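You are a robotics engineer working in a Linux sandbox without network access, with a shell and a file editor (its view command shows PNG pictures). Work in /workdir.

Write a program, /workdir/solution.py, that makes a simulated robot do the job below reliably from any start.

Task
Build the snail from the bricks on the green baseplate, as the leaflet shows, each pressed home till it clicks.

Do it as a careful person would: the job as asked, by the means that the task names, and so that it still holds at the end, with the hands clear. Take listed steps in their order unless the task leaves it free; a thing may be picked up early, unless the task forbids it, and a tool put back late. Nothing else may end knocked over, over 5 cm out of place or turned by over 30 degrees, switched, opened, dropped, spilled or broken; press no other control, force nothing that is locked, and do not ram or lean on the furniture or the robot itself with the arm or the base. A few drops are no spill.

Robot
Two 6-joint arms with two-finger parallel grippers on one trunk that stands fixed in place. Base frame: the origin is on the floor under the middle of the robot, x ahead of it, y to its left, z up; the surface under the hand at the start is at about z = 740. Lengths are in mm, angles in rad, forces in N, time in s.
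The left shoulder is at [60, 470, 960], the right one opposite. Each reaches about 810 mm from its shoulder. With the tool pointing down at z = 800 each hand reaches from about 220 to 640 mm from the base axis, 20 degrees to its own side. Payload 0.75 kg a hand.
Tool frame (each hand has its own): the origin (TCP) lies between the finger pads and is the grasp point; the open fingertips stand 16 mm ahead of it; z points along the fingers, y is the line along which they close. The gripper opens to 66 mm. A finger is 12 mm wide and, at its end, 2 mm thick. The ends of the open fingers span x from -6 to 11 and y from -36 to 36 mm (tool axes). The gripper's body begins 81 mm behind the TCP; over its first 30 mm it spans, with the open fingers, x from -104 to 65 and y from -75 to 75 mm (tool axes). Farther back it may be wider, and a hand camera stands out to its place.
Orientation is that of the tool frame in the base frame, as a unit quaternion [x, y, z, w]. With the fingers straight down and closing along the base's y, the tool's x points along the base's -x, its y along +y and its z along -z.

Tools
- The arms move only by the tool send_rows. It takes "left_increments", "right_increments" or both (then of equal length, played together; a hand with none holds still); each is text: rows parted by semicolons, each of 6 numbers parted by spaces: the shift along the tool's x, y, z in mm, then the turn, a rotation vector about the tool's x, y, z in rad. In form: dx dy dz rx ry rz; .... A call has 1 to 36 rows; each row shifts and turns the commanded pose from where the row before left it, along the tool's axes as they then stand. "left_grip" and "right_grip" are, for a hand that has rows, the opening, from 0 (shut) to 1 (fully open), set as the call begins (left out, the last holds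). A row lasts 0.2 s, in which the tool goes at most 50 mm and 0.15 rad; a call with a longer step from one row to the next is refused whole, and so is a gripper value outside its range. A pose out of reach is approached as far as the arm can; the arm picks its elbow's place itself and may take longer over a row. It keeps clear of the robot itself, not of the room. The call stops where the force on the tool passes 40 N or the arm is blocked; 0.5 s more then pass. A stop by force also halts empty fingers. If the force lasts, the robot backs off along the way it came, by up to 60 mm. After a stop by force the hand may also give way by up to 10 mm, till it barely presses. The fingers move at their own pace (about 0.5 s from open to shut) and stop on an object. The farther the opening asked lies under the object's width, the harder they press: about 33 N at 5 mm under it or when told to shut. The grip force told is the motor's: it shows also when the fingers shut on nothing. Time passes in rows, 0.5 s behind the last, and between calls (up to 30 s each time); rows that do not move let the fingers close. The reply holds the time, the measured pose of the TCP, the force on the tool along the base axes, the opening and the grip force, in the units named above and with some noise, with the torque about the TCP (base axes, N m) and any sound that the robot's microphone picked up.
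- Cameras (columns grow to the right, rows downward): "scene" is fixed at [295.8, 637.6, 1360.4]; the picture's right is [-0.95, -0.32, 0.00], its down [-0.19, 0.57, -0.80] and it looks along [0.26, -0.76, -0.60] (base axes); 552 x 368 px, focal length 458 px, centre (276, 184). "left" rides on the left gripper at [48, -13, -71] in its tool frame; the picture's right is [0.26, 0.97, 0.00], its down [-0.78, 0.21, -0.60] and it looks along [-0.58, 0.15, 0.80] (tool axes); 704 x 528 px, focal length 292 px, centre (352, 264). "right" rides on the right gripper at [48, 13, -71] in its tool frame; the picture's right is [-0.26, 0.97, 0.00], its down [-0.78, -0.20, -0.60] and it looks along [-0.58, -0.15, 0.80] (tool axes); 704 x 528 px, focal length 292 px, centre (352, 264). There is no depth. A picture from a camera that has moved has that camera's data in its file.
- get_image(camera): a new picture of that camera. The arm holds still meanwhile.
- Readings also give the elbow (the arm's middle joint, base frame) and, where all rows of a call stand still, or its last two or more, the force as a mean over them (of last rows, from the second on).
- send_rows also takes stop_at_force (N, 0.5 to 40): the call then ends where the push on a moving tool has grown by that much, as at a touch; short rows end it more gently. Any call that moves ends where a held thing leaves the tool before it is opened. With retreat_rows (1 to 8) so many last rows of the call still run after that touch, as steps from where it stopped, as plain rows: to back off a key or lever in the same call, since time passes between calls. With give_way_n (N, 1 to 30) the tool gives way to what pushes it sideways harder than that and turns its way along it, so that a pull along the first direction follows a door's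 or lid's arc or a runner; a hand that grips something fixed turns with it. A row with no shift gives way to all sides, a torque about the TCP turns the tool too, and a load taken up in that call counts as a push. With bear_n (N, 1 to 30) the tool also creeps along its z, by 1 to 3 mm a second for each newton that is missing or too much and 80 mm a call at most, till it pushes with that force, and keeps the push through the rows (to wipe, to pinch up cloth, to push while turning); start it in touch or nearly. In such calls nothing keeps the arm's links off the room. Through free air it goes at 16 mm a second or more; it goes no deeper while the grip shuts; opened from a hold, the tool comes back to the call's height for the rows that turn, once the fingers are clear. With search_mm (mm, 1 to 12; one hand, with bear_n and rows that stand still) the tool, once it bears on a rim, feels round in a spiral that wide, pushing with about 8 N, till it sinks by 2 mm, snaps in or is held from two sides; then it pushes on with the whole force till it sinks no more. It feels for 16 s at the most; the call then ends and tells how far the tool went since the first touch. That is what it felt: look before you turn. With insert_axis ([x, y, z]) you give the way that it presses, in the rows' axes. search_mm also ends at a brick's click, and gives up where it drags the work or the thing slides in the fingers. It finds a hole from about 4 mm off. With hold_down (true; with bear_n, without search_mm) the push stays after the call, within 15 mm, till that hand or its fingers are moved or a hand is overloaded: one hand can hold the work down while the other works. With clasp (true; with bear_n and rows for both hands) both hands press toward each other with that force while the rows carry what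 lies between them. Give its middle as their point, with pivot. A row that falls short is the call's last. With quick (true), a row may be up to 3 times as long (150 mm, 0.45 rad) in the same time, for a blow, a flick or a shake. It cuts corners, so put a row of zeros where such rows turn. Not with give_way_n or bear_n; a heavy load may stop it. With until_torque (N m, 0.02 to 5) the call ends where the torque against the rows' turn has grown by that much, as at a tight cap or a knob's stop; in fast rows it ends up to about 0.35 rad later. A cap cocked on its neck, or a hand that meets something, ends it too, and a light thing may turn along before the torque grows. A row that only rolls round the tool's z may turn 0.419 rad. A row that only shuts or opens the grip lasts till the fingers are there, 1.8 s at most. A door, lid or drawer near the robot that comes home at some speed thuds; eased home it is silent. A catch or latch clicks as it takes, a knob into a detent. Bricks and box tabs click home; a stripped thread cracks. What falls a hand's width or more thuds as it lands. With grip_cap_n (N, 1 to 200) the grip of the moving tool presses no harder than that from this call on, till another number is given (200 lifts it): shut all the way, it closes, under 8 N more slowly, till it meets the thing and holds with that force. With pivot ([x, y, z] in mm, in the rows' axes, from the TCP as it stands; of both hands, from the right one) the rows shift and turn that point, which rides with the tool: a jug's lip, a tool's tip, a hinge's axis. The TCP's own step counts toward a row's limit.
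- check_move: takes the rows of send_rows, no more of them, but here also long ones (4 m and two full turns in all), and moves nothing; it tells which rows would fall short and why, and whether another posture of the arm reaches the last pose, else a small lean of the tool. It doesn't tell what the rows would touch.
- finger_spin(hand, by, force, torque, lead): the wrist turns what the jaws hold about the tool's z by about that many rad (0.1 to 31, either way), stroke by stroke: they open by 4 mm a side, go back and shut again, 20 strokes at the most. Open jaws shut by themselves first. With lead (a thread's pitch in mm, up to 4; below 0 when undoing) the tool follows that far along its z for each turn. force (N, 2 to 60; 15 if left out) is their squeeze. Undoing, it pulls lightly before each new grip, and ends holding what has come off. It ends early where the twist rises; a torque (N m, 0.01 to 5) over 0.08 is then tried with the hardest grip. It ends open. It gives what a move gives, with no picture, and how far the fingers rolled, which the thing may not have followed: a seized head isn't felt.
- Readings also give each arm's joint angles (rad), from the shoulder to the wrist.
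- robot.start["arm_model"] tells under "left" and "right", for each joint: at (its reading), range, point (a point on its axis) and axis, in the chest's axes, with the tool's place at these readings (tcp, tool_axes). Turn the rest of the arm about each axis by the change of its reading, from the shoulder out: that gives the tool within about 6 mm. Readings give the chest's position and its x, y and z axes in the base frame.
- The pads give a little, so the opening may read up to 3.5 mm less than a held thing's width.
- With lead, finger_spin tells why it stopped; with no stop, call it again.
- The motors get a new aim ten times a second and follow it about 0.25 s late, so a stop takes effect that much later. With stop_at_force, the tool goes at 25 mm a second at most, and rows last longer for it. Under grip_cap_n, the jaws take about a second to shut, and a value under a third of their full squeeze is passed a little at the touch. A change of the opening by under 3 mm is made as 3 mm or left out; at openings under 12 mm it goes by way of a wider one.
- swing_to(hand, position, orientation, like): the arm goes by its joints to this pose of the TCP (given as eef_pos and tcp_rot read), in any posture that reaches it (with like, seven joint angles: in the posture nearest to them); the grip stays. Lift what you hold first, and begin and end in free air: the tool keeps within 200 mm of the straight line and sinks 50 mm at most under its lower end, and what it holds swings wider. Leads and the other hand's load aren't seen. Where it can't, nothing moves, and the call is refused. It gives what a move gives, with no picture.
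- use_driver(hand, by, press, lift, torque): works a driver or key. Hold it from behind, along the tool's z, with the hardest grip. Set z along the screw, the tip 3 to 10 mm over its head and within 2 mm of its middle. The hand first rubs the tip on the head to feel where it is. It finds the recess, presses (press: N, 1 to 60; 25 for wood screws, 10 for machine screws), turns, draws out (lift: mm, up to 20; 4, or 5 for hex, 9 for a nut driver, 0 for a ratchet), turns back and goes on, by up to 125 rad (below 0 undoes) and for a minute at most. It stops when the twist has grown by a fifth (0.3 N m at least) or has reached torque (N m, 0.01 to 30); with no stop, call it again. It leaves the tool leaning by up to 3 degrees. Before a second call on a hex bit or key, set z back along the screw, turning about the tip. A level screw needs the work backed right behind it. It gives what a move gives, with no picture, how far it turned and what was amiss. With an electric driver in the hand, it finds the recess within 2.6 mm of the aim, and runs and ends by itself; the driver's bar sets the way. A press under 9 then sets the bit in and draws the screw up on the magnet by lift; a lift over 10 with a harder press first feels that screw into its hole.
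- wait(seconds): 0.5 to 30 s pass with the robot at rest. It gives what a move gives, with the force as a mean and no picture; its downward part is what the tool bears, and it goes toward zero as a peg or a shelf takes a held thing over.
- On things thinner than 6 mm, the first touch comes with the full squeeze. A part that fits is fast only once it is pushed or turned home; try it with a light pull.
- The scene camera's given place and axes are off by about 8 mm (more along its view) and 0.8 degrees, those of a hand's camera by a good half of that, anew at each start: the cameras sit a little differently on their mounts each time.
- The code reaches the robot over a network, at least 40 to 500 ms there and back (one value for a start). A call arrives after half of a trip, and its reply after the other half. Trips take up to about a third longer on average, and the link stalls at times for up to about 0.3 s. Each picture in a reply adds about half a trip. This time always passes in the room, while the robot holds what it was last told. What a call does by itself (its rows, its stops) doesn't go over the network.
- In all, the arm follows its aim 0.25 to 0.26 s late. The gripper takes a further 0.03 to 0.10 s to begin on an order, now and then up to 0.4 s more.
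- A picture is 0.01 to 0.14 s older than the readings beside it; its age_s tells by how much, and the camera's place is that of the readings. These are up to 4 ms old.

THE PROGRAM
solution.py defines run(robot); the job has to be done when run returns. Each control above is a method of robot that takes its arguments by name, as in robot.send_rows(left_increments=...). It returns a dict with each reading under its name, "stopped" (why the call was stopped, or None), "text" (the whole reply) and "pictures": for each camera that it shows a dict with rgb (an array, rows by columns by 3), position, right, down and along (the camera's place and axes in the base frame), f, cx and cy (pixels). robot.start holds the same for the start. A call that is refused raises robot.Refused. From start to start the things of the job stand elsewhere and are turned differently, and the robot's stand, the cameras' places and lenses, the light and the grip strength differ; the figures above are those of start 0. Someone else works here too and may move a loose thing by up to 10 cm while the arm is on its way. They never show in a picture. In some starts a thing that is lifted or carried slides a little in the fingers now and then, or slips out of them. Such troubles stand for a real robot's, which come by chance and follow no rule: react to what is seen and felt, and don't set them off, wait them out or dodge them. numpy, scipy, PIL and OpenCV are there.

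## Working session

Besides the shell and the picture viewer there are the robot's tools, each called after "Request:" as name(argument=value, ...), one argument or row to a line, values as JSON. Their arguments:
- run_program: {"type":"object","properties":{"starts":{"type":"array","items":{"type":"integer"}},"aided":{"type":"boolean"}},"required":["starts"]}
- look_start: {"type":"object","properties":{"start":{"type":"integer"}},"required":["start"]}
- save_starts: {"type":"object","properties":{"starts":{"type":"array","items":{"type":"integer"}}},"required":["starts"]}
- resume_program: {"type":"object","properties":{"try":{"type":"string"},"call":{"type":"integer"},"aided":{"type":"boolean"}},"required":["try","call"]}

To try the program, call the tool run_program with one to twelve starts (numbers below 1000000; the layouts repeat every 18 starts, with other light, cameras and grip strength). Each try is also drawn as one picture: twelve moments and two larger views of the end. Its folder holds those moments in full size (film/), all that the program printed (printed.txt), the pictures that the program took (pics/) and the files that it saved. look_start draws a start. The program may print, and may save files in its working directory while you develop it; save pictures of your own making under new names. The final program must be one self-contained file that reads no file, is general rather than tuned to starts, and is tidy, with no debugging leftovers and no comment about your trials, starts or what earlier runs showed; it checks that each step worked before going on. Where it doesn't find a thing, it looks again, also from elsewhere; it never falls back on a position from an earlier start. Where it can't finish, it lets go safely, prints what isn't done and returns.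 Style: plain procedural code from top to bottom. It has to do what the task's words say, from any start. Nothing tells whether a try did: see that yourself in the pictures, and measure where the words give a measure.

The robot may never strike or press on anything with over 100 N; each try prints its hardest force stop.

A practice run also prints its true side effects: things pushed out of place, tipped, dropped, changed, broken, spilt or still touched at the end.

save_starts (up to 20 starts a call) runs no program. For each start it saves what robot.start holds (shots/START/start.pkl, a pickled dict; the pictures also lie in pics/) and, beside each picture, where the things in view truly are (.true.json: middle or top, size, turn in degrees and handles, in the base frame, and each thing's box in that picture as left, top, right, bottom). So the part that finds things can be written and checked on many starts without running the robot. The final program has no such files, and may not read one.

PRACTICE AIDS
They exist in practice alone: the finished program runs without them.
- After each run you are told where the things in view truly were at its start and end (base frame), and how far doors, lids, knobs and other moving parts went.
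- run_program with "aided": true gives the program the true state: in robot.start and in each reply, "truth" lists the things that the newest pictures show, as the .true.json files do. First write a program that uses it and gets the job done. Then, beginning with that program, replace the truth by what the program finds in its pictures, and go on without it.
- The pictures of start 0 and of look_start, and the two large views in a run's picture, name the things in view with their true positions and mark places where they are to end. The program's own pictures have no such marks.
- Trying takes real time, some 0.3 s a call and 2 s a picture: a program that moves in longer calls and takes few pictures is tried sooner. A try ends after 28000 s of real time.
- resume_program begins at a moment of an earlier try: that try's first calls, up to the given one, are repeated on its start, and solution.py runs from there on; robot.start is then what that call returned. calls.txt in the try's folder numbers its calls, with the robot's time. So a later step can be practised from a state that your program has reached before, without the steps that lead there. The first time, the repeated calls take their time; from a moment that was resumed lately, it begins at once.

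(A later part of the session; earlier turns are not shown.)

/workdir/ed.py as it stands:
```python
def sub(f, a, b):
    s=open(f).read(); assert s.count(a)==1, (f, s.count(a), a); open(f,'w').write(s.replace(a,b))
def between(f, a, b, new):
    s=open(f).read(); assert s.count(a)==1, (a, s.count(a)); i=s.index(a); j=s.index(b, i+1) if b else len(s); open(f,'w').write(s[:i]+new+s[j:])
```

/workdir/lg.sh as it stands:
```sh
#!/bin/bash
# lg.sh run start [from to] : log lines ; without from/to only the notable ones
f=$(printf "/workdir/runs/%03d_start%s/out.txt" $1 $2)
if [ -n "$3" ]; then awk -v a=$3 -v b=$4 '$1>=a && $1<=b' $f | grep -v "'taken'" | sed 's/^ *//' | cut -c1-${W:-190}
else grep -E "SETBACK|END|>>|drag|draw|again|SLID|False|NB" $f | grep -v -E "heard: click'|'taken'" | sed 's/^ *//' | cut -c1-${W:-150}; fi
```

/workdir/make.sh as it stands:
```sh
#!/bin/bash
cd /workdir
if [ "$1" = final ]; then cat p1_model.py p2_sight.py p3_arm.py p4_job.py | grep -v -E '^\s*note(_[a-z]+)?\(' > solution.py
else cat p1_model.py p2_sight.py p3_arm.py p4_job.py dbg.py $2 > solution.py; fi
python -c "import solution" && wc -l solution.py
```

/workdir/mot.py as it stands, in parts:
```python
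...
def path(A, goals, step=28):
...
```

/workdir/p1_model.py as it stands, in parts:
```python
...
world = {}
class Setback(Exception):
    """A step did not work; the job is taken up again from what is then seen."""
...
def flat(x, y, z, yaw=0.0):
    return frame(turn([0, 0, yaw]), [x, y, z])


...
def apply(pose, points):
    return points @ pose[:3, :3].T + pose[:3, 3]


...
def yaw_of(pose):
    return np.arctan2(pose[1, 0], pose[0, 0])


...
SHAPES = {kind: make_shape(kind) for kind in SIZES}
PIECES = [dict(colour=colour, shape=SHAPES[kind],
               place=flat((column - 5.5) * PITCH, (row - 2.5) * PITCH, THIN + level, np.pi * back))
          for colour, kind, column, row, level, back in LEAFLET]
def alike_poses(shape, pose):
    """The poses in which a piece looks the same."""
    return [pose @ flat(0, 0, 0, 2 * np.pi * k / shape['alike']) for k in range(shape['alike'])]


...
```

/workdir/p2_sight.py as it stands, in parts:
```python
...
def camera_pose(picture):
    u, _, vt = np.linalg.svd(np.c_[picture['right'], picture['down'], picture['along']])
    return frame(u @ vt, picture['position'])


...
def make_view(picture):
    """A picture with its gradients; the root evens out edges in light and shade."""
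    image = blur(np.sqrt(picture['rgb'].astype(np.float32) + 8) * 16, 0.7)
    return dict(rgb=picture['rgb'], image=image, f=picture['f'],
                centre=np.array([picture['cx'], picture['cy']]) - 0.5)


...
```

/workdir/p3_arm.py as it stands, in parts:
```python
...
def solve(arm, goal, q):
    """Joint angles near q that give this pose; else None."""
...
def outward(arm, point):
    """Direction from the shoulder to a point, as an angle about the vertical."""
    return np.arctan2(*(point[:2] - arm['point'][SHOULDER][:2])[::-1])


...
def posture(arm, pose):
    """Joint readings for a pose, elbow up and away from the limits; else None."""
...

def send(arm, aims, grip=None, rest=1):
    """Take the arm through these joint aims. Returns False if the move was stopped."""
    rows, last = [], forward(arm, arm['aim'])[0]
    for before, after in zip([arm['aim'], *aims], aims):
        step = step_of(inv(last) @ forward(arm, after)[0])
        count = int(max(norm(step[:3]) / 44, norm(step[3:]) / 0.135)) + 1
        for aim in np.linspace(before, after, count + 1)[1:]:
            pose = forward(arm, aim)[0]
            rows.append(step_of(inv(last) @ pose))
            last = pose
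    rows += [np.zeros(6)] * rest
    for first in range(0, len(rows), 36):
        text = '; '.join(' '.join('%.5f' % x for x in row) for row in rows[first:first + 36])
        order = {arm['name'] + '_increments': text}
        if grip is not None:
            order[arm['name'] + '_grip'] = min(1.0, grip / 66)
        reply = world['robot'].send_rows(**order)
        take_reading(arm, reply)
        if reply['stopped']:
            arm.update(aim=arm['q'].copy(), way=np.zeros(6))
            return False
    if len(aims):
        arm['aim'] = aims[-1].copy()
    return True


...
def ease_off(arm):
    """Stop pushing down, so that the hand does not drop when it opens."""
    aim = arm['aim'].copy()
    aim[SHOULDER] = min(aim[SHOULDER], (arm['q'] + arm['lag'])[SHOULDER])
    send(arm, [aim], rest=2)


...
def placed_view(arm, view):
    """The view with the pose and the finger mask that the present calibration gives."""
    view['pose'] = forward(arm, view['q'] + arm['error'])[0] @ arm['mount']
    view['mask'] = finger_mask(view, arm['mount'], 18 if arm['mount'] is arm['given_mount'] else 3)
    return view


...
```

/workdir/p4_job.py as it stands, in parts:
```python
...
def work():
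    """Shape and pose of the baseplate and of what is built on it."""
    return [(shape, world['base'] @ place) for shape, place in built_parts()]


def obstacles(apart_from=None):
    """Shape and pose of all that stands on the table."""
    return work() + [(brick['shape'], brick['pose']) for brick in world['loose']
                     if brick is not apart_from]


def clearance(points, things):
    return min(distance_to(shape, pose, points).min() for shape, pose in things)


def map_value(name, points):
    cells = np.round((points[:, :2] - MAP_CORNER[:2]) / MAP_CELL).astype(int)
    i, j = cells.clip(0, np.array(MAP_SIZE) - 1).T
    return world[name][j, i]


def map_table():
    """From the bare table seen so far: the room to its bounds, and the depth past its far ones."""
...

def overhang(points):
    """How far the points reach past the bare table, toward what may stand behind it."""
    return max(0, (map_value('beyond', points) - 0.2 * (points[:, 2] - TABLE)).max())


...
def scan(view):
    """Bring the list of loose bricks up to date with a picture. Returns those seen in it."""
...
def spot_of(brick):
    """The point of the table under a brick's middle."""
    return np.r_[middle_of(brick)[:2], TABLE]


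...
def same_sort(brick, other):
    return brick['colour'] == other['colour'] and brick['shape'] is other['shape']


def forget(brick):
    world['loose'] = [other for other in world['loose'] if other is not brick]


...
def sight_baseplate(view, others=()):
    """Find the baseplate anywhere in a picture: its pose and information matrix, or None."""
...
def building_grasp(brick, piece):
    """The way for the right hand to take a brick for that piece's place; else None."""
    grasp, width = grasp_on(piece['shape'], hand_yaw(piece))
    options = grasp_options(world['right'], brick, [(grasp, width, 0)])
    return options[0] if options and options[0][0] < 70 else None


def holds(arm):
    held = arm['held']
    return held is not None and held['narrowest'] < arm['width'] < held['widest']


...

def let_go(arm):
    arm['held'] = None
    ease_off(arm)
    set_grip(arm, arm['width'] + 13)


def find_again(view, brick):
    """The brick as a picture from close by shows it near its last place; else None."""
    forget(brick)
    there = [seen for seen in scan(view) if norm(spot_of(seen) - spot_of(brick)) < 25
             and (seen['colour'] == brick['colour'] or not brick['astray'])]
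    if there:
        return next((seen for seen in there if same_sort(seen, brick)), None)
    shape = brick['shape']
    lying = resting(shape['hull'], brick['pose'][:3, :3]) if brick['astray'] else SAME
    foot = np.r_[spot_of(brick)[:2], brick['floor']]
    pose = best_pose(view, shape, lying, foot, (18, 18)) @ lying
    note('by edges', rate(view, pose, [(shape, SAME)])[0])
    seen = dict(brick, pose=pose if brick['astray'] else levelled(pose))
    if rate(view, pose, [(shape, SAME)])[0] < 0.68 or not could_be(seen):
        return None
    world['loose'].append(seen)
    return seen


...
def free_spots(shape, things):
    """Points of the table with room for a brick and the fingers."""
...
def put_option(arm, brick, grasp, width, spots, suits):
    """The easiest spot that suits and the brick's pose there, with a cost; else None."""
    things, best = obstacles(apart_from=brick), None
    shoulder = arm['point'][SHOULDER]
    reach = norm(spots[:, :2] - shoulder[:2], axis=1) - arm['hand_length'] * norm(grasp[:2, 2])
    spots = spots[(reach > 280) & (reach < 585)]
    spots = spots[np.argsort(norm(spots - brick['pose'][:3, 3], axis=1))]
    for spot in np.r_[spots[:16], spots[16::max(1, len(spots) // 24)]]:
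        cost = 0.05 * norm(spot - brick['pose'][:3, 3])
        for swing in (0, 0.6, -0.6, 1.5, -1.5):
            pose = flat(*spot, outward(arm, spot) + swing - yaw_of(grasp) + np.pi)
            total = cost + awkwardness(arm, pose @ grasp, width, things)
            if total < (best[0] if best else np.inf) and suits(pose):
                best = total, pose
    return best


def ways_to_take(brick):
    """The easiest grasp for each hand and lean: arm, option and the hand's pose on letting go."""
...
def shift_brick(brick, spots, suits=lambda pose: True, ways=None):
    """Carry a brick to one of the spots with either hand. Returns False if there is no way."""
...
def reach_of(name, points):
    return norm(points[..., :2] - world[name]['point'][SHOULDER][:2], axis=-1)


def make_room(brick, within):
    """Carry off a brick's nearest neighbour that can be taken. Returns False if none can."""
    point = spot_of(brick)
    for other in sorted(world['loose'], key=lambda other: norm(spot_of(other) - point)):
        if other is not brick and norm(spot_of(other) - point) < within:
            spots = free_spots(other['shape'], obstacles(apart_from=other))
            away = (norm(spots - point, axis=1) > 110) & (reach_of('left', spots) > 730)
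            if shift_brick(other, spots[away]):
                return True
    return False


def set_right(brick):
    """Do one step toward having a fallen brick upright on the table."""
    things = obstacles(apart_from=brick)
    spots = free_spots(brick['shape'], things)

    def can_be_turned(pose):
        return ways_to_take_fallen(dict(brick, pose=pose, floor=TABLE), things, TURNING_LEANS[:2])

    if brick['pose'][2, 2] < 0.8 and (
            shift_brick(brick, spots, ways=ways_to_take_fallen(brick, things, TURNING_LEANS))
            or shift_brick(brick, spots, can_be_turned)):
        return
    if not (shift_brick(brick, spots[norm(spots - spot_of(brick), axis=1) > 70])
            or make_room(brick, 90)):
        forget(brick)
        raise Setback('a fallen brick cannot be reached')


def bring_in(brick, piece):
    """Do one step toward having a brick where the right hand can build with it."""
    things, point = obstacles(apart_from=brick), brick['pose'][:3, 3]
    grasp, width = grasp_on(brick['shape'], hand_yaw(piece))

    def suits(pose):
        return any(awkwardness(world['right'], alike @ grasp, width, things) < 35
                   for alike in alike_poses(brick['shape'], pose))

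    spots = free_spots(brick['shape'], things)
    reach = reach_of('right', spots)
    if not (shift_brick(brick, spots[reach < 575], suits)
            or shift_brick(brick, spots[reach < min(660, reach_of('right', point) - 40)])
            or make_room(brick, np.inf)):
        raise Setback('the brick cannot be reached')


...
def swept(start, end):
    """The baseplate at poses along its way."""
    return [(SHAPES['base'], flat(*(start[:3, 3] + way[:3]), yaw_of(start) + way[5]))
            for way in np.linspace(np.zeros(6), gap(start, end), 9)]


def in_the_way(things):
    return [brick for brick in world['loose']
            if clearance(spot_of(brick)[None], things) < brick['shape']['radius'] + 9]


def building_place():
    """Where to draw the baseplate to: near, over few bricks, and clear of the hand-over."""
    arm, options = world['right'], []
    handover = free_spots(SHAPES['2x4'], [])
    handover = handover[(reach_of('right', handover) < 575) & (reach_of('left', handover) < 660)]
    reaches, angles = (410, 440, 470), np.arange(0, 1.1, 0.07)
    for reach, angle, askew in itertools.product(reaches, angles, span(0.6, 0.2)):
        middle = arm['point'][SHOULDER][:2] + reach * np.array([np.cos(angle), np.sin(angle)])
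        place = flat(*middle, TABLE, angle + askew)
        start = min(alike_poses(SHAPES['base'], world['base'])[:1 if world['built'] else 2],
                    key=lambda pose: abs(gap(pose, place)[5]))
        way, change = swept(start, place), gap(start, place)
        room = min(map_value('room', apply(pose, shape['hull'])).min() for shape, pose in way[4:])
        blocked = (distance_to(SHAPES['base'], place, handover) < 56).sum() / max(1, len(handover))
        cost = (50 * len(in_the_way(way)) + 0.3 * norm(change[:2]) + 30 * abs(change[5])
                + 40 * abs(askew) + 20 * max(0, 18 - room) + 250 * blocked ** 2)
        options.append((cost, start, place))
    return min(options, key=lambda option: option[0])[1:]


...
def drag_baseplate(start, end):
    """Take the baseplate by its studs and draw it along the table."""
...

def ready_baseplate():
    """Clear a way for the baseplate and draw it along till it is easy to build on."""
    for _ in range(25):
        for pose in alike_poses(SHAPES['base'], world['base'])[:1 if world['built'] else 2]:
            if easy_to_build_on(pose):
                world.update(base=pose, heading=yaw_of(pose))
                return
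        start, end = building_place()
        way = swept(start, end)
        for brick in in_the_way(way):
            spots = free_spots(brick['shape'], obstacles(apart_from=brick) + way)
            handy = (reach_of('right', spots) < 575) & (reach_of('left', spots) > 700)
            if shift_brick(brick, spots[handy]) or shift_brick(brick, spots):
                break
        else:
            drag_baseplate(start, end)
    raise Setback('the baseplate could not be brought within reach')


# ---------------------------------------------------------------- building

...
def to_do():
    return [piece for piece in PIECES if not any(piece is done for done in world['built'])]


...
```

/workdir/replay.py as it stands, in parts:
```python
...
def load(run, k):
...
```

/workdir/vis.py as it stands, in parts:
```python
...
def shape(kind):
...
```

```bash
cd /workdir; sed -n 200,415p p2_sight.py
```

```text
    """Draw the parts onto the picture's edges. Returns the pose and its information matrix."""
    pose, information = start, np.zeros((6, 6))
    prior = np.diag(np.repeat(slack, 3) ** -2.0)
    for width in widths:
        points, tangents = visible_edges(view, pose, parts, others)
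        if len(points) < 10:
            break
        for _ in range(2):
            local, uv, normals = edge_normals(view, pose, points, tangents)
            offsets, strength = edges_nearby(view, uv, normals, 2.5 * width + 1)
            push = np.c_[normals, -(normals * local[:, :2]).sum(1) / local[:, 2]]
            push = view['f'] / local[:, 2:] * push @ (inv(view['pose']) @ pose)[:3, :3]
            jacobian = np.c_[push, np.cross(points, push)]
            strayed, step = step_of(inv(start) @ pose), np.zeros(6)
            for _ in range(4):
                miss = (offsets - (jacobian @ step)[:, None]) / width
                weights = strength ** 2 * np.exp(-0.5 * miss ** 2)
                total = weights.sum(1)
                target = (weights * offsets).sum(1) / (total + 1e-9)
                weighted = jacobian.T * (total / (total + 30) / (8 * width ** 2))
                information = weighted @ jacobian
                step = np.linalg.solve(information + prior, weighted @ target - prior @ strayed)
            pose = pose @ moved(step)
    return pose, information


# ---------------------------------------------------------------- finding the baseplate

def stud_tops(view, z):
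    """Points at height z round which the picture shows a stud's ring."""
    scale, size = 1.5, 990
    corner = np.r_[view['pose'][:2, 3] + 100 * view['pose'][:2, 2] - size / scale / 2, z]
    image, seen = seen_from_above(view, view['image'], corner, scale, (size, size))
    gx, gy = gradients(image)
    xx, yy, xy = (gx * gx).sum(2), (gy * gy).sum(2), (gx * gy).sum(2)
    weight = seen / (xx + yy + 4)
    v, u = np.mgrid[-8:9, -8:9]
    band = np.abs(np.hypot(u, v) / scale - 3.7) < 1.3
    kernel = band / band.sum() * np.exp(2j * np.arctan2(v, u))
    response = (cv2.filter2D((xx - yy) * weight, -1, kernel.real)
                + cv2.filter2D(2 * xy * weight, -1, kernel.imag))
    peaks = seen & (response > 0.25) & (response == cv2.dilate(response, np.ones((15, 15))))
    j, i = np.nonzero(peaks)
    return corner + np.c_[i, j, 0 * i] / scale


def stud_lattice(view, green):
    """The lattice of studs on green: its pose and the cells with a stud; else None."""
    top = SHAPES['base']['top']
    studs = stud_tops(view, TABLE + top)
    index, seen = pixels(view, studs)
    studs = studs[seen & morph(green, cv2.MORPH_DILATE, 15)[index]]
    if len(studs) < 10:
        return None
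    apart = (studs[:, None, :2] - studs[:, :2]) @ [1, 1j]
    cross = ((np.abs(np.abs(apart) - PITCH) < 1.8) * np.exp(4j * np.angle(apart))).sum(1)
    order = np.abs((np.abs(apart) < 36) @ cross) * (np.abs(cross) > 2.5)
    if order.max() < 15:
        return None
    seed = flat(*studs[order.argmax(), :2], TABLE, np.angle(cross[order.argmax()]) / 4)
    uv = project(view, apply(inv(view['pose']), studs))
    units, change = np.array([5, 5, 10, 0.03, 0.03, 0.1]), np.zeros(6)

    def placed(change):
        return on_plane(view, uv, seed @ moved(change * units), top)[:, :2]

    for radius in (26, 40, 60, 90, 130, 220, 220):
        points = placed(change)
        cells = np.round(points / PITCH)
        use = (norm(points - PITCH * cells, axis=1) < 3) & (norm(points, axis=1) < radius)
        change = least_squares(lambda x: np.r_[2 * (placed(x) - PITCH * cells)[use].ravel(), x],
                               change, loss='soft_l1').x
    return seed @ moved(change * units), cells[use].astype(int)


def find_baseplate(view):
    """The baseplate's pose, up to half a turn, if the picture leaves no doubt; else None."""
    surface = surfaces(view)
    found = stud_lattice(view, surface['green'])
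    if found is None:
        return None
    lattice, cells = found
    i, j = np.mgrid[-14:15, -14:15]
    evidence = np.zeros(i.size)
    for dx, dy in ((-5, -5), (-5, 5), (5, -5), (5, 5)):
        points = np.c_[i.ravel() * PITCH + dx, j.ravel() * PITCH + dy, np.full(i.size, THIN)]
        index, seen = pixels(view, apply(lattice, points))
        evidence += seen * (1.0 * surface['green'][index] - surface['pale'][index]) / 4
    evidence = evidence.reshape(i.shape)
    evidence[cells[:, 0] + 14, cells[:, 1] + 14] = 1
    options = sorted((evidence[a:a + n, b:b + m].sum(), a, b, n, m) for n, m in ((12, 6), (6, 12))
                     for a in range(15 - n, 15) for b in range(15 - m, 15))
    score, a, b, n, m = options[-1]
    if score < 15 or score - options[-2][0] < 1:
        return None
    middle = (np.array([a + (n - 1) / 2, b + (m - 1) / 2]) - 14) * PITCH
    return lattice @ flat(*middle, 0, 0 if n > m else np.pi / 2)


def track(view, pose, parts, others=()):
    """The pose of the baseplate and what is built on it, sought near pose, and its match."""
    near = grid(span(9, 1), span(9, 1), angles=span(0.06, 0.015))
    pose = fit(view, seek(view, pose, parts, near, others)[0], parts, others)[0]
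    for _ in range(6):
        options = [pose @ flat(x, y, 0) for x, y in
                   ((0, 0), (PITCH, 0), (-PITCH, 0), (0, PITCH), (0, -PITCH))]
        ratings = np.array([rate(view, option, parts, others) for option in options])
        best = ratings[:, 1].argmax()
        if best == 0:
            break
        pose = fit(view, options[best], parts, others)[0]
    return pose, ratings[best, 0]


# ---------------------------------------------------------------- finding loose bricks

def best_pose(view, shape, lying, foot, reach):
    """The pose of the point under a shape that, lying so, best matches the picture's edges.

    A shape that is not level is turned by a quarter turn at most.
    """
    parts, sigma = [(shape, lying)], 1.5 if norm(foot - view['pose'][:3, 3]) > 200 else 3.0
    shifts, tries = grid(span(reach[0], 2), span(reach[1], 2)), []
    half = np.pi / (shape['alike'] if abs(lying[2, 2]) > 0.99 else 2)
    for yaw in np.arange(-half, half, np.pi / 24):
        spin = flat(0, 0, 0, yaw)
        moves = spin.T @ shifts @ spin
        tries.append(seek(view, flat(*foot) @ spin, parts, moves, sigma=sigma, most=200))
    pose = max(tries, key=lambda found: found[1])[0]
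    slack = (2, 0.015) if foot[2] == TABLE and lying is SAME else (3, 0.08)
    return fit(view, pose, parts, slack=slack, widths=(2 * sigma, 2, 1.2, 0.8))[0]


def floors_under(view, uv, things):
    """Heights of the table and of the things on which a patch may lie."""
    floors = {TABLE}
    for shape, pose in things:
        point = on_plane(view, uv, pose, shape['top'] + 10).mean(0)
        if pose[2, 2] > 0.99 and (np.abs(point[:2]) < [shape['a'] + 8, shape['b'] + 8]).all():
            floors.add(round(pose[2, 3] + shape['top']))
    return sorted(floors)


def try_guess(view, blob, ignored, shape, lying, floor):
    """How well a shape that lies so on a floor explains a patch: as a brick, or None."""
    eye, astray = view['pose'][:3, 3], lying is not SAME or floor > TABLE
    tall = apply(lying, shape['hull'])[:, 2].max()
    points = on_plane(view, np.argwhere(blob)[:, ::-1], SAME, floor + max(12, 0.6 * tall))
    reach = np.ptp(points, axis=0) / 2 - shape['b']
    reach = reach.clip(16 if floor > TABLE else 8, 26 if astray else None)
    foot = best_pose(view, shape, lying, np.r_[points.mean(0)[:2], floor], reach)
    pose = foot @ lying
    match, evidence = rate(view, pose, [(shape, SAME)])
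    area = silhouette(view, shape, pose) & ~view['mask'] & ~ignored
    filled, explained = (area & blob).sum() / max(1, area.sum()), (area & blob).sum() / blob.sum()
    whole = pixels(view, apply(pose, outline(shape, apply(inv(pose), eye))[0]))[1].mean()
    grounded = 1 - ((foot[2, 3] - floor) / 11) ** 2
    note_guess(shape, lying, floor, foot, match, evidence, filled, whole, explained)
    if match < (0.58 if astray else 0.5) or filled < 0.5 or grounded < 0.4:
        return None
    return dict(shape=shape, pose=pose if astray else levelled(pose), astray=astray, floor=floor,
                whole=whole, sure=match > 0.78 and explained > 0.85 and grounded > 0.9,
                evidence=evidence * filled ** 2 * grounded * (0.9 * explained if astray else 1))


def identify(view, colour, blob, ignored, fallen, things):
    """The piece that best explains a patch of colour; else None.

    Pieces stand upright on the table, but the fallen shapes may lie anyhow, also on the things.
    """
    uv = np.argwhere(blob)[:, ::-1]
    points = on_plane(view, uv, SAME, TABLE + 12)
    ray = points.mean(0) - view['pose'][:3, 3]
    area = len(uv) * (ray @ view['pose'][:3, 2] / view['f']) ** 2
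    if (norm(ray) > min(400, -2 * ray[2]) or np.ptp(points, axis=0).max() > 150
            or area < (70 if colour == 'black' else 300)):
        return None
    kinds = sorted({kind for its_colour, kind, *_ in LEAFLET if its_colour == colour})
    options = [try_guess(view, blob, ignored, SHAPES[kind], SAME, TABLE) for kind in kinds]
    for shape in fallen if norm(ray) < 300 else []:
        floors = floors_under(view, uv, things)
        for lying, floor in list(itertools.product([SAME] + shape['fallen'], floors))[1:]:
            if not any(option['sure'] for option in options if option):
                ways = [lying] if abs(lying[2, 2]) > 0.99 else [lying, flat(0, 0, 0, np.pi) @ lying]
                options += [try_guess(view, blob, ignored, shape, way, floor) for way in ways]
    best = max(filter(None, options), key=lambda option: option['evidence'], default=None)
    if not best or best['whole'] < (0.9 if best['astray'] else 0.8):
        return None
    cut_off = ((morph(blob, cv2.MORPH_DILATE, 5) & view['mask']).any()
               or blob[0].any() or blob[:, [0, -1]].any())
    return dict(best, colour=colour, grade=best['whole'] ** 4 / norm(ray) / (3 if cut_off else 1))


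def find_bricks(view, surface, colour, ignored, fallen, things):
    """The pieces of a colour in the picture, outside the ignored pixels.

    A second round takes up what is left of a patch, or the gold in one that runs into wood.
    """
    found, gaps = [], 13 if colour in ('black', 'white') else 5
    mask = morph(surface[colour] & ~ignored, cv2.MORPH_CLOSE, gaps)
    for _ in range(2):
        count, labels = cv2.connectedComponents(np.uint8(morph(mask, cv2.MORPH_OPEN, 3)))
        mask = np.zeros_like(mask)
        for blob in (labels == k for k in range(1, count)):
            brick = identify(view, colour, blob, ignored, fallen, things)
            if brick:
                area = morph(silhouette(view, brick['shape'], brick['pose']), cv2.MORPH_DILATE, 7)
                around = morph(area, cv2.MORPH_DILATE, 25) & ~area & ~view['mask']
                if brick['astray'] or surface['table'][around].sum() > 0.15 * around.sum():
                    found.append(brick)
                mask |= blob & ~area
            elif colour == 'yellow' and surface['gold'][blob].mean() < 0.6:
                mask |= blob & surface['gold']
    return found
```

```bash
cd /workdir; cat > v/t_80b.py <<'E'
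import sys; sys.path.insert(0, '/workdir')
import numpy as np, replay, solution as S, time, json, cv2
arm, view = replay.load('runs/043_start80', 28)
W=S.world
W['loose']=[]; W['built']=[]; W['fallen']=[]
for n in ('left','right'): W[n]['held']=None
P='runs/037_start80/pics/'
def V(name):
    a=W[name.split('_')[1]]
    j=json.load(open(P+name+'.json')); j['rgb']=cv2.imread(P+name+'.png')[...,::-1].copy()
    T=S.camera_pose(j)@S.inv(a['given_mount']); T[:3,3]+=a['shift']
    e=a['error']; a['error']=np.zeros(6); q=S.posture(a,T); a['error']=e
    if q is None: q=S.solve(a,T,a['q'])
    return S.placed_view(a,dict(S.make_view(j),q=q,width=66))
def show(tag,found):
    f=lambda L:'; '.join('%s %.0f,%.0f %.0f g%.1f'%(b['shape']['kind'],*b['pose'][:2,3],np.degrees(S.yaw_of(b['pose'])),1000*b['grade']) for b in L if b['colour']=='yellow' and b['pose'][1,3]<-150 and b['pose'][0,3]<480)
    print(tag,len(W['loose']),'| found',f(found),'| list',f(W['loose']))
if __name__=='__main__':
  for n in '005 007 009 012 014 016 019 021'.split(): show(n,S.scan(V(n+'_right')))
  for n in '026 029 031 033 036 039 041'.split(): show(n,S.scan(V(n+'_left')))
  for b in W['loose']: b['grade']=0
  for n in '046 049 051 053 055 058'.split(): show(n,S.scan(V(n+'_right')))
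  for n in '063 065 068 070 072'.split(): show(n,S.scan(V(n+'_left')))
  for n in '077 094'.split(): show(n,S.scan(V(n+'_right')))
  v=V('122_right'); W['base']=S.flat(378,-160,740,np.radians(55.7)); W['heading']=1; W['base']=S.sight_baseplate(v)[0]; print('base',W['base'][:3,3],np.degrees(S.yaw_of(W['base'])))
  show('122',S.scan(v)); show('126',S.scan(V('126_right')))
  W['built']=S.PIECES[:1]
  for b in W['loose']: b['grade']=0
  for n in '164 166 168 170 173 175'.split(): show(n,S.scan(V(n+'_right')))
  for n in '180 182 184 186 188'.split(): show(n,S.scan(V(n+'_left')))
  show('193',S.scan(V('193_right')))
  S.map_table()
  import pickle
  W['built']=S.PIECES[:9]
  b=[b for b in W['loose'] if S.same_sort(b,S.PIECES[9])]
  print([ (x['pose'][:3,3]) for x in b])
  W['loose']=[x for x in W['loose'] if any(S.same_sort(x,p) for p in S.PIECES[9:])]
  for b in b:
    print('ways',[(a['name'],round(o[0]),round(o[3]),round(S.norm(o[2][:2,2]),2)) for a,o,_ in S.ways_to_take(b)], S.building_grasp(b,S.PIECES[9]) is not None)
E
python v/t_80b.py
```

```text
005 5 | found plate 311,-405 0 g1.0; 2x4 408,-245 60 g2.9 | list plate 311,-405 0 g1.0; 2x4 408,-245 60 g2.9
007 7 | found 2x4 408,-246 60 g1.0 | list plate 311,-405 0 g1.0; 2x4 408,-245 60 g2.9
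009 8 | found 2x3 328,-257 -60 g3.7; 2x4 408,-247 60 g4.0 | list plate 311,-405 0 g1.0; 2x3 328,-257 -60 g3.7; 2x4 408,-247 60 g4.0
012 11 | found 2x4 408,-248 60 g0.7 | list plate 311,-405 0 g1.0; 2x3 328,-257 -60 g3.7; 2x4 408,-247 60 g4.0
014 14 | found  | list plate 311,-405 0 g1.0; 2x3 328,-257 -60 g3.7; 2x4 408,-247 60 g4.0
016 14 | found  | list plate 311,-405 0 g1.0; 2x3 328,-257 -60 g3.7; 2x4 408,-247 60 g4.0
019 14 | found  | list plate 311,-405 0 g1.0; 2x3 328,-257 -60 g3.7; 2x4 408,-247 60 g4.0
021 14 | found  | list plate 311,-405 0 g1.0; 2x3 328,-257 -60 g3.7; 2x4 408,-247 60 g4.0
026 14 | found  | list plate 311,-405 0 g1.0; 2x3 328,-257 -60 g3.7; 2x4 408,-247 60 g4.0
029 14 | found  | list plate 311,-405 0 g1.0; 2x3 328,-257 -60 g3.7; 2x4 408,-247 60 g4.0
031 15 | found  | list plate 311,-405 0 g1.0; 2x3 328,-257 -60 g3.7; 2x4 408,-247 60 g4.0
033 15 | found  | list plate 311,-405 0 g1.0; 2x3 328,-257 -60 g3.7; 2x4 408,-247 60 g4.0
036 16 | found  | list plate 311,-405 0 g1.0; 2x3 328,-257 -60 g3.7; 2x4 408,-247 60 g4.0
039 16 | found  | list plate 311,-405 0 g1.0; 2x3 328,-257 -60 g3.7; 2x4 408,-247 60 g4.0
041 16 | found 2x4 408,-249 60 g2.5 | list plate 311,-405 0 g1.0; 2x3 328,-257 -60 g3.7; 2x4 408,-247 60 g4.0
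046 16 | found plate 312,-405 0 g1.0; 2x3 328,-255 -60 g0.7; 2x4 408,-246 60 g2.9 | list plate 312,-405 0 g1.0; 2x3 328,-255 -60 g0.7; 2x4 408,-246 60 g2.9
049 16 | found plate 313,-406 1 g4.4; 2x3 328,-256 -60 g1.1; 2x4 409,-246 60 g3.5 | list plate 313,-406 1 g4.4; 2x3 328,-256 -60 g1.1; 2x4 409,-246 60 g3.5
051 16 | found 2x3 328,-257 -60 g4.2; 2x4 409,-247 60 g4.0 | list plate 313,-406 1 g4.4; 2x3 328,-257 -60 g4.2; 2x4 409,-247 60 g4.0
053 16 | found 2x3 328,-257 -60 g4.4; 2x4 409,-248 60 g4.1 | list plate 313,-406 1 g4.4; 2x3 328,-257 -60 g4.4; 2x4 409,-248 60 g4.1
055 17 | found  | list plate 313,-406 1 g4.4; 2x3 328,-257 -60 g4.4; 2x4 409,-248 60 g4.1
058 17 | found  | list plate 313,-406 1 g4.4; 2x3 328,-257 -60 g4.4; 2x4 409,-248 60 g4.1
063 17 | found  | list plate 313,-406 1 g4.4; 2x3 328,-257 -60 g4.4; 2x4 409,-248 60 g4.1
065 17 | found  | list plate 313,-406 1 g4.4; 2x3 328,-257 -60 g4.4; 2x4 409,-248 60 g4.1
068 17 | found  | list plate 313,-406 1 g4.4; 2x3 328,-257 -60 g4.4; 2x4 409,-248 60 g4.1
070 17 | found  | list plate 313,-406 1 g4.4; 2x3 328,-257 -60 g4.4; 2x4 409,-248 60 g4.1
072 17 | found  | list plate 313,-406 1 g4.4; 2x3 328,-257 -60 g4.4; 2x4 409,-248 60 g4.1
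077 17 | found 2x4 408,-247 60 g8.1 | list plate 313,-406 1 g4.4; 2x3 328,-257 -60 g4.4; 2x4 408,-247 60 g8.1
094 16 | found  | list plate 313,-406 1 g4.4; 2x3 328,-257 -60 g4.4
base [ 396.79948485 -143.58069072  739.54764145] 55.506768143982974
122 17 | found 2x4 436,-285 27 g4.1 | list plate 313,-406 1 g4.4; 2x3 328,-257 -60 g4.4; 2x4 436,-285 27 g4.1
126 17 | found  | list plate 313,-406 1 g4.4; 2x3 328,-257 -60 g4.4; 2x4 436,-285 27 g4.1
164 17 | found plate 312,-406 0 g0.8; 2x4 436,-283 24 g3.1 | list 2x3 328,-257 -60 g0.0; plate 312,-406 0 g0.8; 2x4 436,-283 24 g3.1
166 17 | found 2x4 436,-284 25 g3.7 | list 2x3 328,-257 -60 g0.0; plate 312,-406 0 g0.8; 2x4 436,-284 25 g3.7
168 17 | found 2x3 327,-257 -60 g3.7; 2x4 436,-285 25 g4.2 | list plate 312,-406 0 g0.8; 2x3 327,-257 -60 g3.7; 2x4 436,-285 25 g4.2
170 17 | found  | list plate 312,-406 0 g0.8; 2x3 327,-257 -60 g3.7; 2x4 436,-285 25 g4.2
173 17 | found  | list plate 312,-406 0 g0.8; 2x3 327,-257 -60 g3.7; 2x4 436,-285 25 g4.2
175 17 | found  | list plate 312,-406 0 g0.8; 2x3 327,-257 -60 g3.7; 2x4 436,-285 25 g4.2
180 17 | found  | list plate 312,-406 0 g0.8; 2x3 327,-257 -60 g3.7; 2x4 436,-285 25 g4.2
182 17 | found  | list plate 312,-406 0 g0.8; 2x3 327,-257 -60 g3.7; 2x4 436,-285 25 g4.2
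184 17 | found  | list plate 312,-406 0 g0.8; 2x3 327,-257 -60 g3.7; 2x4 436,-285 25 g4.2
186 17 | found  | list plate 312,-406 0 g0.8; 2x3 327,-257 -60 g3.7; 2x4 436,-285 25 g4.2
188 17 | found  | list plate 312,-406 0 g0.8; 2x3 327,-257 -60 g3.7; 2x4 436,-285 25 g4.2
193 17 | found 2x4 436,-285 26 g8.1 | list plate 312,-406 0 g0.8; 2x3 327,-257 -60 g3.7; 2x4 436,-285 26 g8.1
[array([ 327.32202188, -256.54728344,  739.71462369])]
ways [('right', 1, 48, np.float64(0.0)), ('right', 10, 48, np.float64(0.15)), ('right', 51, 32, np.float64(0.3)), ('right', 46, 32, np.float64(0.43)), ('right', 49, 32, np.float64(0.56)), ('right', 55, 32, np.float64(0.64))] True
```

```bash
cd /workdir; cat > v/creep.py <<'E'
import re,glob,sys,numpy as np
for d in sorted(glob.glob('runs/%03d_start*'%int(sys.argv[1]))):
    L=[];p=-1
    for l in open(d+'/out.txt'):
        m=re.search(r'=== PIECE (\d+)',l)
        if m:p=int(m.group(1))
        m=re.search(r' rel \[.*?\] base \[(.*?)\]',l)
        if m:L.append([p]+[float(x) for x in m.group(1).split()])
    L=np.array(L); first=np.array([L[L[:,0]==k][0] for k in np.unique(L[:,0])]+[L[-1]])
    u=first[0,1:3]-[60,-470]; u/=np.linalg.norm(u); v=np.array([-u[1],u[0]])
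    D=first[:,1:3]-first[0,1:3]
    print(d[5:], 'askew %3.0f'%(first[0,4]-np.degrees(np.arctan2(u[1],u[0]))),'radial',' '.join('%.0f'%x for x in D[1:]@u),'| side %.0f yaw %.0f'%(D[-1]@v, first[-1,4]-first[0,4]))
E
python v/creep.py 35; python v/creep.py 36; W=170 ./lg.sh 43 80 560 680
```

```text
035_start37 askew  35 radial -1 -3 -4 -5 -7 -6 -7 -8 -10 -10 -10 -12 -14 -15 -14 -16 -16 | side -2 yaw -0
035_start42 askew  34 radial -2 -5 -7 -9 -13 -16 -17 -21 -23 -25 -28 -30 -32 -34 -34 -35 -39 | side 1 yaw 1
035_start43 askew   0 radial -1 -5 -6 -7 -10 -13 -13 -16 -17 -18 -18 -19 -20 -20 -22 -22 -24 | side 1 yaw -0
035_start45 askew -35 radial -2 -3 -4 -5 -5 -7 -7 -9 -10 -12 -12 -13 -15 -13 -14 -13 -14 | side 4 yaw -0
035_start46 askew -37 radial -1 -4 -5 -8 -10 -11 -13 -15 -18 -21 -21 -23 -24 -26 -26 -27 -28 | side -2 yaw -1
035_start49 askew  23 radial -0 -4 -4 -6 -10 -11 -13 -14 -18 -19 -20 -21 -24 -27 -28 -29 -30 | side -2 yaw 2
035_start50 askew  23 radial -2 -4 -8 -10 -11 -12 -13 -15 -16 -17 -18 -20 -21 -23 -23 -24 -25 | side -5 yaw -1
035_start52 askew   0 radial -3 -4 -5 -7 -8 -10 -10 -13 -15 -16 -16 -17 -18 -19 -20 -21 -21 | side 0 yaw 1
035_start53 askew  12 radial -4 -4 -6 -7 -9 -10 -12 -13 -17 -18 -19 -21 -21 -24 -25 -26 -26 | side -5 yaw 0
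035_start54 askew   0 radial -2 -3 -7 -10 -11 -14 -16 -17 -19 -21 -22 -23 -26 -28 -31 -32 -35 | side 3 yaw -1
035_start57 askew  -0 radial -1 -2 -4 -5 -7 -8 -9 -9 -10 -11 -11 -12 -14 -14 -16 -17 -18 | side -2 yaw -1
035_start66 askew  19 radial -2 -3 -4 -5 -7 -9 -11 -13 -15 -16 -17 -19 -21 -22 -21 -23 -25 | side -4 yaw -1
036_start38 askew  24 radial -2 -4 -6 -8 -11 -13 -15 -16 -20 -21 -21 -22 -23 -24 -23 -24 -26 | side -3 yaw -1
036_start40 askew  22 radial -4 -6 -6 -8 -11 -13 -15 -16 -16 -18 -19 -20 -21 -22 -22 -23 -23 | side -4 yaw 0
036_start41 askew  11 radial -3 -5 -8 -8 -10 -12 -13 -15 -19 -19 -20 -22 -27 -27 -28 -30 -32 | side -0 yaw -1
036_start44 askew  -0 radial -2 -4 -7 -9 -11 -12 -14 -16 -19 -21 -23 -26 -29 -29 -31 -32 -33 | side 1 yaw 1
036_start47 askew -11 radial -2 -4 -7 -7 -11 -13 -14 -16 -17 -18 -21 -22 -25 -25 -26 -28 -30 | side 0 yaw 1
036_start51 askew  42 radial -2 -6 -8 -8 -10 -12 -13 -15 -16 -18 -19 -22 -23 -24 -24 -25 -25 | side -1 yaw -1
036_start55 askew  35 radial -2 -3 -4 -6 -9 -9 -10 -10 -11 -12 -13 -14 -15 -15 -16 -17 -18 | side -3 yaw 1
036_start60 askew  11 radial -3 -4 -8 -11 -14 -16 -18 -19 -20 -21 -22 -24 -26 -29 -29 -32 -34 | side -1 yaw 0
036_start61 askew   1 radial -1 -4 -7 -9 -12 -15 -17 -19 -21 -22 -23 -24 -27 -28 -30 -32 -34 | side -2 yaw 0
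036_start63 askew -34 radial -1 -3 -5 -5 -5 -8 -8 -8 -10 -11 -11 -13 -15 -15 -16 -16 -17 | side 3 yaw 1
036_start67 askew  23 radial -1 -4 -6 -8 -11 -13 -17 -21 -24 -26 -28 -29 -32 -33 -35 -36 -37 | side -2 yaw -0
036_start70 askew   1 radial -1 -3 -4 -6 -10 -10 -12 -15 -17 -17 -19 -20 -23 -23 -23 -25 -26 | side -2 yaw -0
560 c350    d28 k67 rel [1.2 -0.8 47.5 -0.1 -0.4 0.4] base [435.7 -196.8 741.5 35.2] held [-1.0 0.2 -20.8 0.2] 0.79 0.78 
563 c353    d29 k68 rel [3.4 0.6 10.5 -0.1 -0.9 0.2] base [435.7 -196.9 741.5 35.2] held [-1.1 0.2 -20.7 0.2] 0.79 0.77 
565 c354 nudge 1 h 5.49 miss [0.2 0.1] [0.2 -0.0 -0.1]
566 c356    d30 k69 rel [-0.4 -0.9 4.3 -0.2 0.0 0.2] base [435.7 -196.9 741.3 35.2] held [-1.0 0.2 -20.7 0.2] 0.79 0.71 
568 c358    d31 k70 rel [1.2 -1.5 8.5 -0.1 -0.7 0.1] base [435.2 -197.3 741.3 35.2] held [-0.9 0.2 -20.7 0.0] 0.79 0.74 
584 c373 nudge 15 h 7.46 miss [-0.0 -0.6] [-0.0 0.4 -0.2]
585 c375    d32 k71 rel [-0.4 2.5 4.2 -0.2 -0.1 0.2] base [435.0 -197.5 741.3 35.2] held [-1.0 0.2 -20.6 0.0] 0.79 0.69 
587 c377    d33 k72 rel [3.4 2.7 10.8 -0.1 -1.1 0.3] base [434.9 -197.3 741.2 35.2] held [-1.1 0.2 -20.6 0.1] 0.80 0.75 
589 c378 nudge 1 h 6.94 miss [-0.1 0.3] [0.0 0.2 0.2]
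590 c380    d34 k73 rel [0.0 -0.8 4.4 -0.2 0.1 -0.2] base [435.1 -197.6 741.3 35.2] held [-1.1 0.2 -20.5 0.4] 0.79 0.70 
592 c382    d35 k74 rel [1.5 -1.1 8.4 -0.2 -0.6 -0.1] base [434.9 -197.4 741.2 35.2] held [-1.0 0.2 -20.6 0.1] 0.78 0.76 
594 c383 nudge 1 h 5.38 miss [-0.2 0.0] [-0.0 0.2 0.3]
595 c385    d36 k75 rel [-0.0 0.1 3.4 -0.1 -0.2 0.1] base [435.2 -197.1 741.4 34.8] held [-1.1 0.2 -20.6 0.3] 0.79 0.70 
600 c389    d37 k76 rel [0.2 0.0 3.1 -0.1 -0.0 -0.0] base [433.9 -198.0 740.8 35.0] held left 0.78 0.84 
607 c393    >> ['heard: click']
608 c394 pressed 18 True [-2.1 -1.4 -2.4]
614 c398    d38 k77 rel [0.0 0.1 0.1 -0.1 -0.0 0.0] base [431.9 -199.8 741.3 35.0] held left 0.80 0.84 
614 c398 === PIECE 5 yellow 2x2
617 c399 shift left yellow 2x2 [520.8 163.0 739.2] to [324.0 40.0 740.0] up 1.00 1.00
622 c402 pick left yellow 2x2 [518.1 160.7 741.9] off [-2.7 -2.4 2.7 0.0 0.0 -0.0] lean 0.00 cost 1.97 
629 c406 grasp miss [0.6 0.9 1.2] width 30.40
650 c417 pick right yellow 2x2 [325.6 38.6 740.1] off [1.6 -1.4 0.1 0.0 0.0 0.0] lean 0.00 cost 6.10 
655 c420 regrasp [2.7 1.4 1.5] [1.1 -29.0 -1.8 -0.9 -2.4 0.4]
663 c426 grasp miss [-1.1 1.1 2.1] width 30.40
669 c430    d39 k80 rel [1.3 0.2 47.2 -0.2 -0.1 0.2] base [432.1 -199.8 741.2 35.0] held [-0.3 0.2 -19.8 0.2] 0.82 0.74 
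672 c433    d40 k81 rel [3.6 -0.8 10.7 -0.1 -0.5 -0.0] base [431.8 -199.7 741.4 35.0] held [-0.3 0.2 -19.8 0.3] 0.80 0.72 
674 c434 nudge 1 h 4.71 miss [0.1 0.3] [0.6 -0.3 0.1]
675 c436    d41 k82 rel [-1.2 0.0 4.4 -0.1 0.4 -0.1] base [432.1 -199.7 741.4 35.0] held [-0.3 0.2 -19.8 0.3] 0.79 0.73 
677 c438    d42 k83 rel [-0.0 -0.3 7.9 0.1 -0.0 -0.0] base [432.1 -199.7 741.5 35.0] held [-0.3 0.2 -19.8 0.3] 0.79 0.73 
```

```bash
cd /workdir; cat > v/e18.py <<'E'
import sys; sys.path.insert(0,'/workdir')
from ed import *
A,J='p3_arm.py','p4_job.py'
sub(A,'''def send(arm, aims, grip=None, rest=1):
    """Take the arm through these joint aims. Returns False if the move was stopped."""''',
'''def send(arm, aims, grip=None, rest=1, squeeze=200):
    """Take the arm through these joint aims. Returns False if the move was stopped."""''')
sub(A,'''            order[arm['name'] + '_grip'] = min(1.0, grip / 66)
''','''            order.update({arm['name'] + '_grip': min(1.0, grip / 66), 'grip_cap_n': squeeze})
''')
between(J,'def let_go(arm):','def find_again','''def let_go(arm):
    """Stop pushing, slacken the grip so that the brick does not spring away, and open."""
    ease_off(arm)
    opening = arm['width'] + 13
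    if holds(arm):
        for grip, squeeze in ((0, 14), (0, 6), (0, 2), (opening, 2)):
            send(arm, [], grip, rest=2, squeeze=squeeze)
    arm['held'] = None
    send(arm, [], opening, rest=3)


''')
sub(J,'''    """The easiest spot that suits and the brick's pose there, with a cost; else None."""''',
'''    """The cost of the easiest and safest spot that suits and the brick's pose there; else None."""''')
sub(J,'''    spots = spots[np.argsort(norm(spots - brick['pose'][:3, 3], axis=1))]
    for spot in np.r_[spots[:16], spots[16::max(1, len(spots) // 24)]]:
        cost = 0.05 * norm(spot - brick['pose'][:3, 3])
''','''    costs = 0.05 * norm(spots - brick['pose'][:3, 3], axis=1) + cramped(spots)
    order = np.argsort(costs)
    order = np.r_[order[:16], order[16::max(1, len(order) // 24)]]
    for spot, cost in zip(spots[order], costs[order]):
''')
sub(J,'''def overhang(points):''','''def cramped(points):
    """A cost for each point that is near the table's bounds, where a brick may get lost."""
    return 0.5 * (70 - map_value('room', points)).clip(0)


def overhang(points):''')
between(J,'def make_room(brick, within):','def set_right','''def make_room(brick, within):
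    """Carry off the nearest brick that is near this one or in the hand-over, if one can be."""
    point = spot_of(brick)

    def out_of_the_way(spots):
        return np.minimum(norm(spots - point, axis=-1) - 100, reach_of('left', spots) - 720)

    for other in sorted(world['loose'], key=lambda other: norm(spot_of(other) - point)):
        spot = spot_of(other)
        if other is not brick and norm(spot - point) < within and out_of_the_way(spot) < 0:
            spots = free_spots(other['shape'], obstacles(apart_from=other))
            if shift_brick(other, spots[out_of_the_way(spots) > 10]):
                return True
    return False


''')
sub(J,'''            or make_room(brick, np.inf)):
        raise Setback''','''            or make_room(brick, np.inf)):
        forget(brick)
        raise Setback''')
between(J,'def in_the_way(things):','def building_place','''def crept(base):
    """The baseplate at the end of the job: each pressing draws it a little toward the shoulder."""
    angle, distance = outward(world['right'], base[:3, 3]), 2 * len(to_do())
    return [(SHAPES['base'], flat(-distance * np.cos(angle), -distance * np.sin(angle), 0) @ base)]


def in_the_way(things, margin=9):
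    return [brick for brick in world['loose']
            if clearance(spot_of(brick)[None], things) < brick['shape']['radius'] + margin]


''')
sub(J,'''    """Where to draw the baseplate to: near, over few bricks, and clear of the hand-over."""''',
'''    """Where to draw the baseplate to: near, over few bricks, clear of edges and the hand-over."""''')
sub(J,'''        room = min(map_value('room', apply(pose, shape['hull'])).min() for shape, pose in way[4:])
''','''        hulls = [apply(pose, shape['hull']) for shape, pose in way[4:] + crept(place)]
        room = map_value('room', np.vstack(hulls)).min()
''')
sub(J,'''                + 40 * abs(askew) + 20 * max(0, 18 - room) + 250 * blocked ** 2)
''','''                + 40 * abs(askew) + 20 * max(0, 18 - room) + cramped(hulls[-1]).max()
                + 250 * blocked ** 2)
''')
between(J,'def ready_baseplate():','# ---------------------------------------------------------------- building','''def clear_way(way, margin):
    """Carry off one of the bricks in the baseplate's way. Returns False if there is none to."""
    for brick in in_the_way(way, margin):
        spots = free_spots(brick['shape'], obstacles(apart_from=brick) + way + crept(way[-1][1]))
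        handy = (reach_of('right', spots) < 575) & (reach_of('left', spots) > 700)
        if shift_brick(brick, spots[handy]) or shift_brick(brick, spots):
            return True
    return False


def ready_baseplate():
    """Draw the baseplate along till it is easy to build on, and keep the bricks clear of it."""
    for _ in range(25):
        poses = alike_poses(SHAPES['base'], world['base'])[:1 if world['built'] else 2]
        pose = next(filter(easy_to_build_on, poses), None)
        if pose is None:
            start, end = building_place()
            if not clear_way(swept(start, end), 9):
                drag_baseplate(start, end)
        else:
            world.update(base=pose, heading=yaw_of(pose))
            if not clear_way(work()[:1], 3):
                return
    raise Setback('the baseplate could not be brought within reach')


''')
E
python v/e18.py && ./make.sh dev && python lint.py; cat lint.py; grep -n "in_the_way" p4_job.py
```

```text
2133 solution.py
never used: ['make_shape']
import ast,builtins,sys
src=open('solution.py').read(); t=ast.parse(src)
import symtable
top=symtable.symtable(src,'s','exec'); names={s.get_name() for s in top.get_symbols() if s.is_assigned() or s.is_imported() or s.is_namespace()}|set(dir(builtins))
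used=set()
def walk(tb):
    for s in tb.get_symbols():
        if s.is_global() and s.is_referenced():
            used.add(s.get_name())
            if s.get_name() not in names: print('undefined',s.get_name(),'in',tb.get_name())
    for c in tb.get_children(): walk(c)
walk(top)
print('never used:',[s.get_name() for s in top.get_symbols() if (s.is_assigned() or s.is_imported()) and s.get_name() not in used and not s.is_referenced()])
598:def in_the_way(things, margin=9):
618:        cost = (50 * len(in_the_way(way)) + 0.3 * norm(change[:2]) + 30 * abs(change[5])
670:    for brick in in_the_way(way, margin):
```

```bash
cd /workdir; awk 'length>101' p?_*.py | grep -v "note" | head
```

```text
(no output)
```

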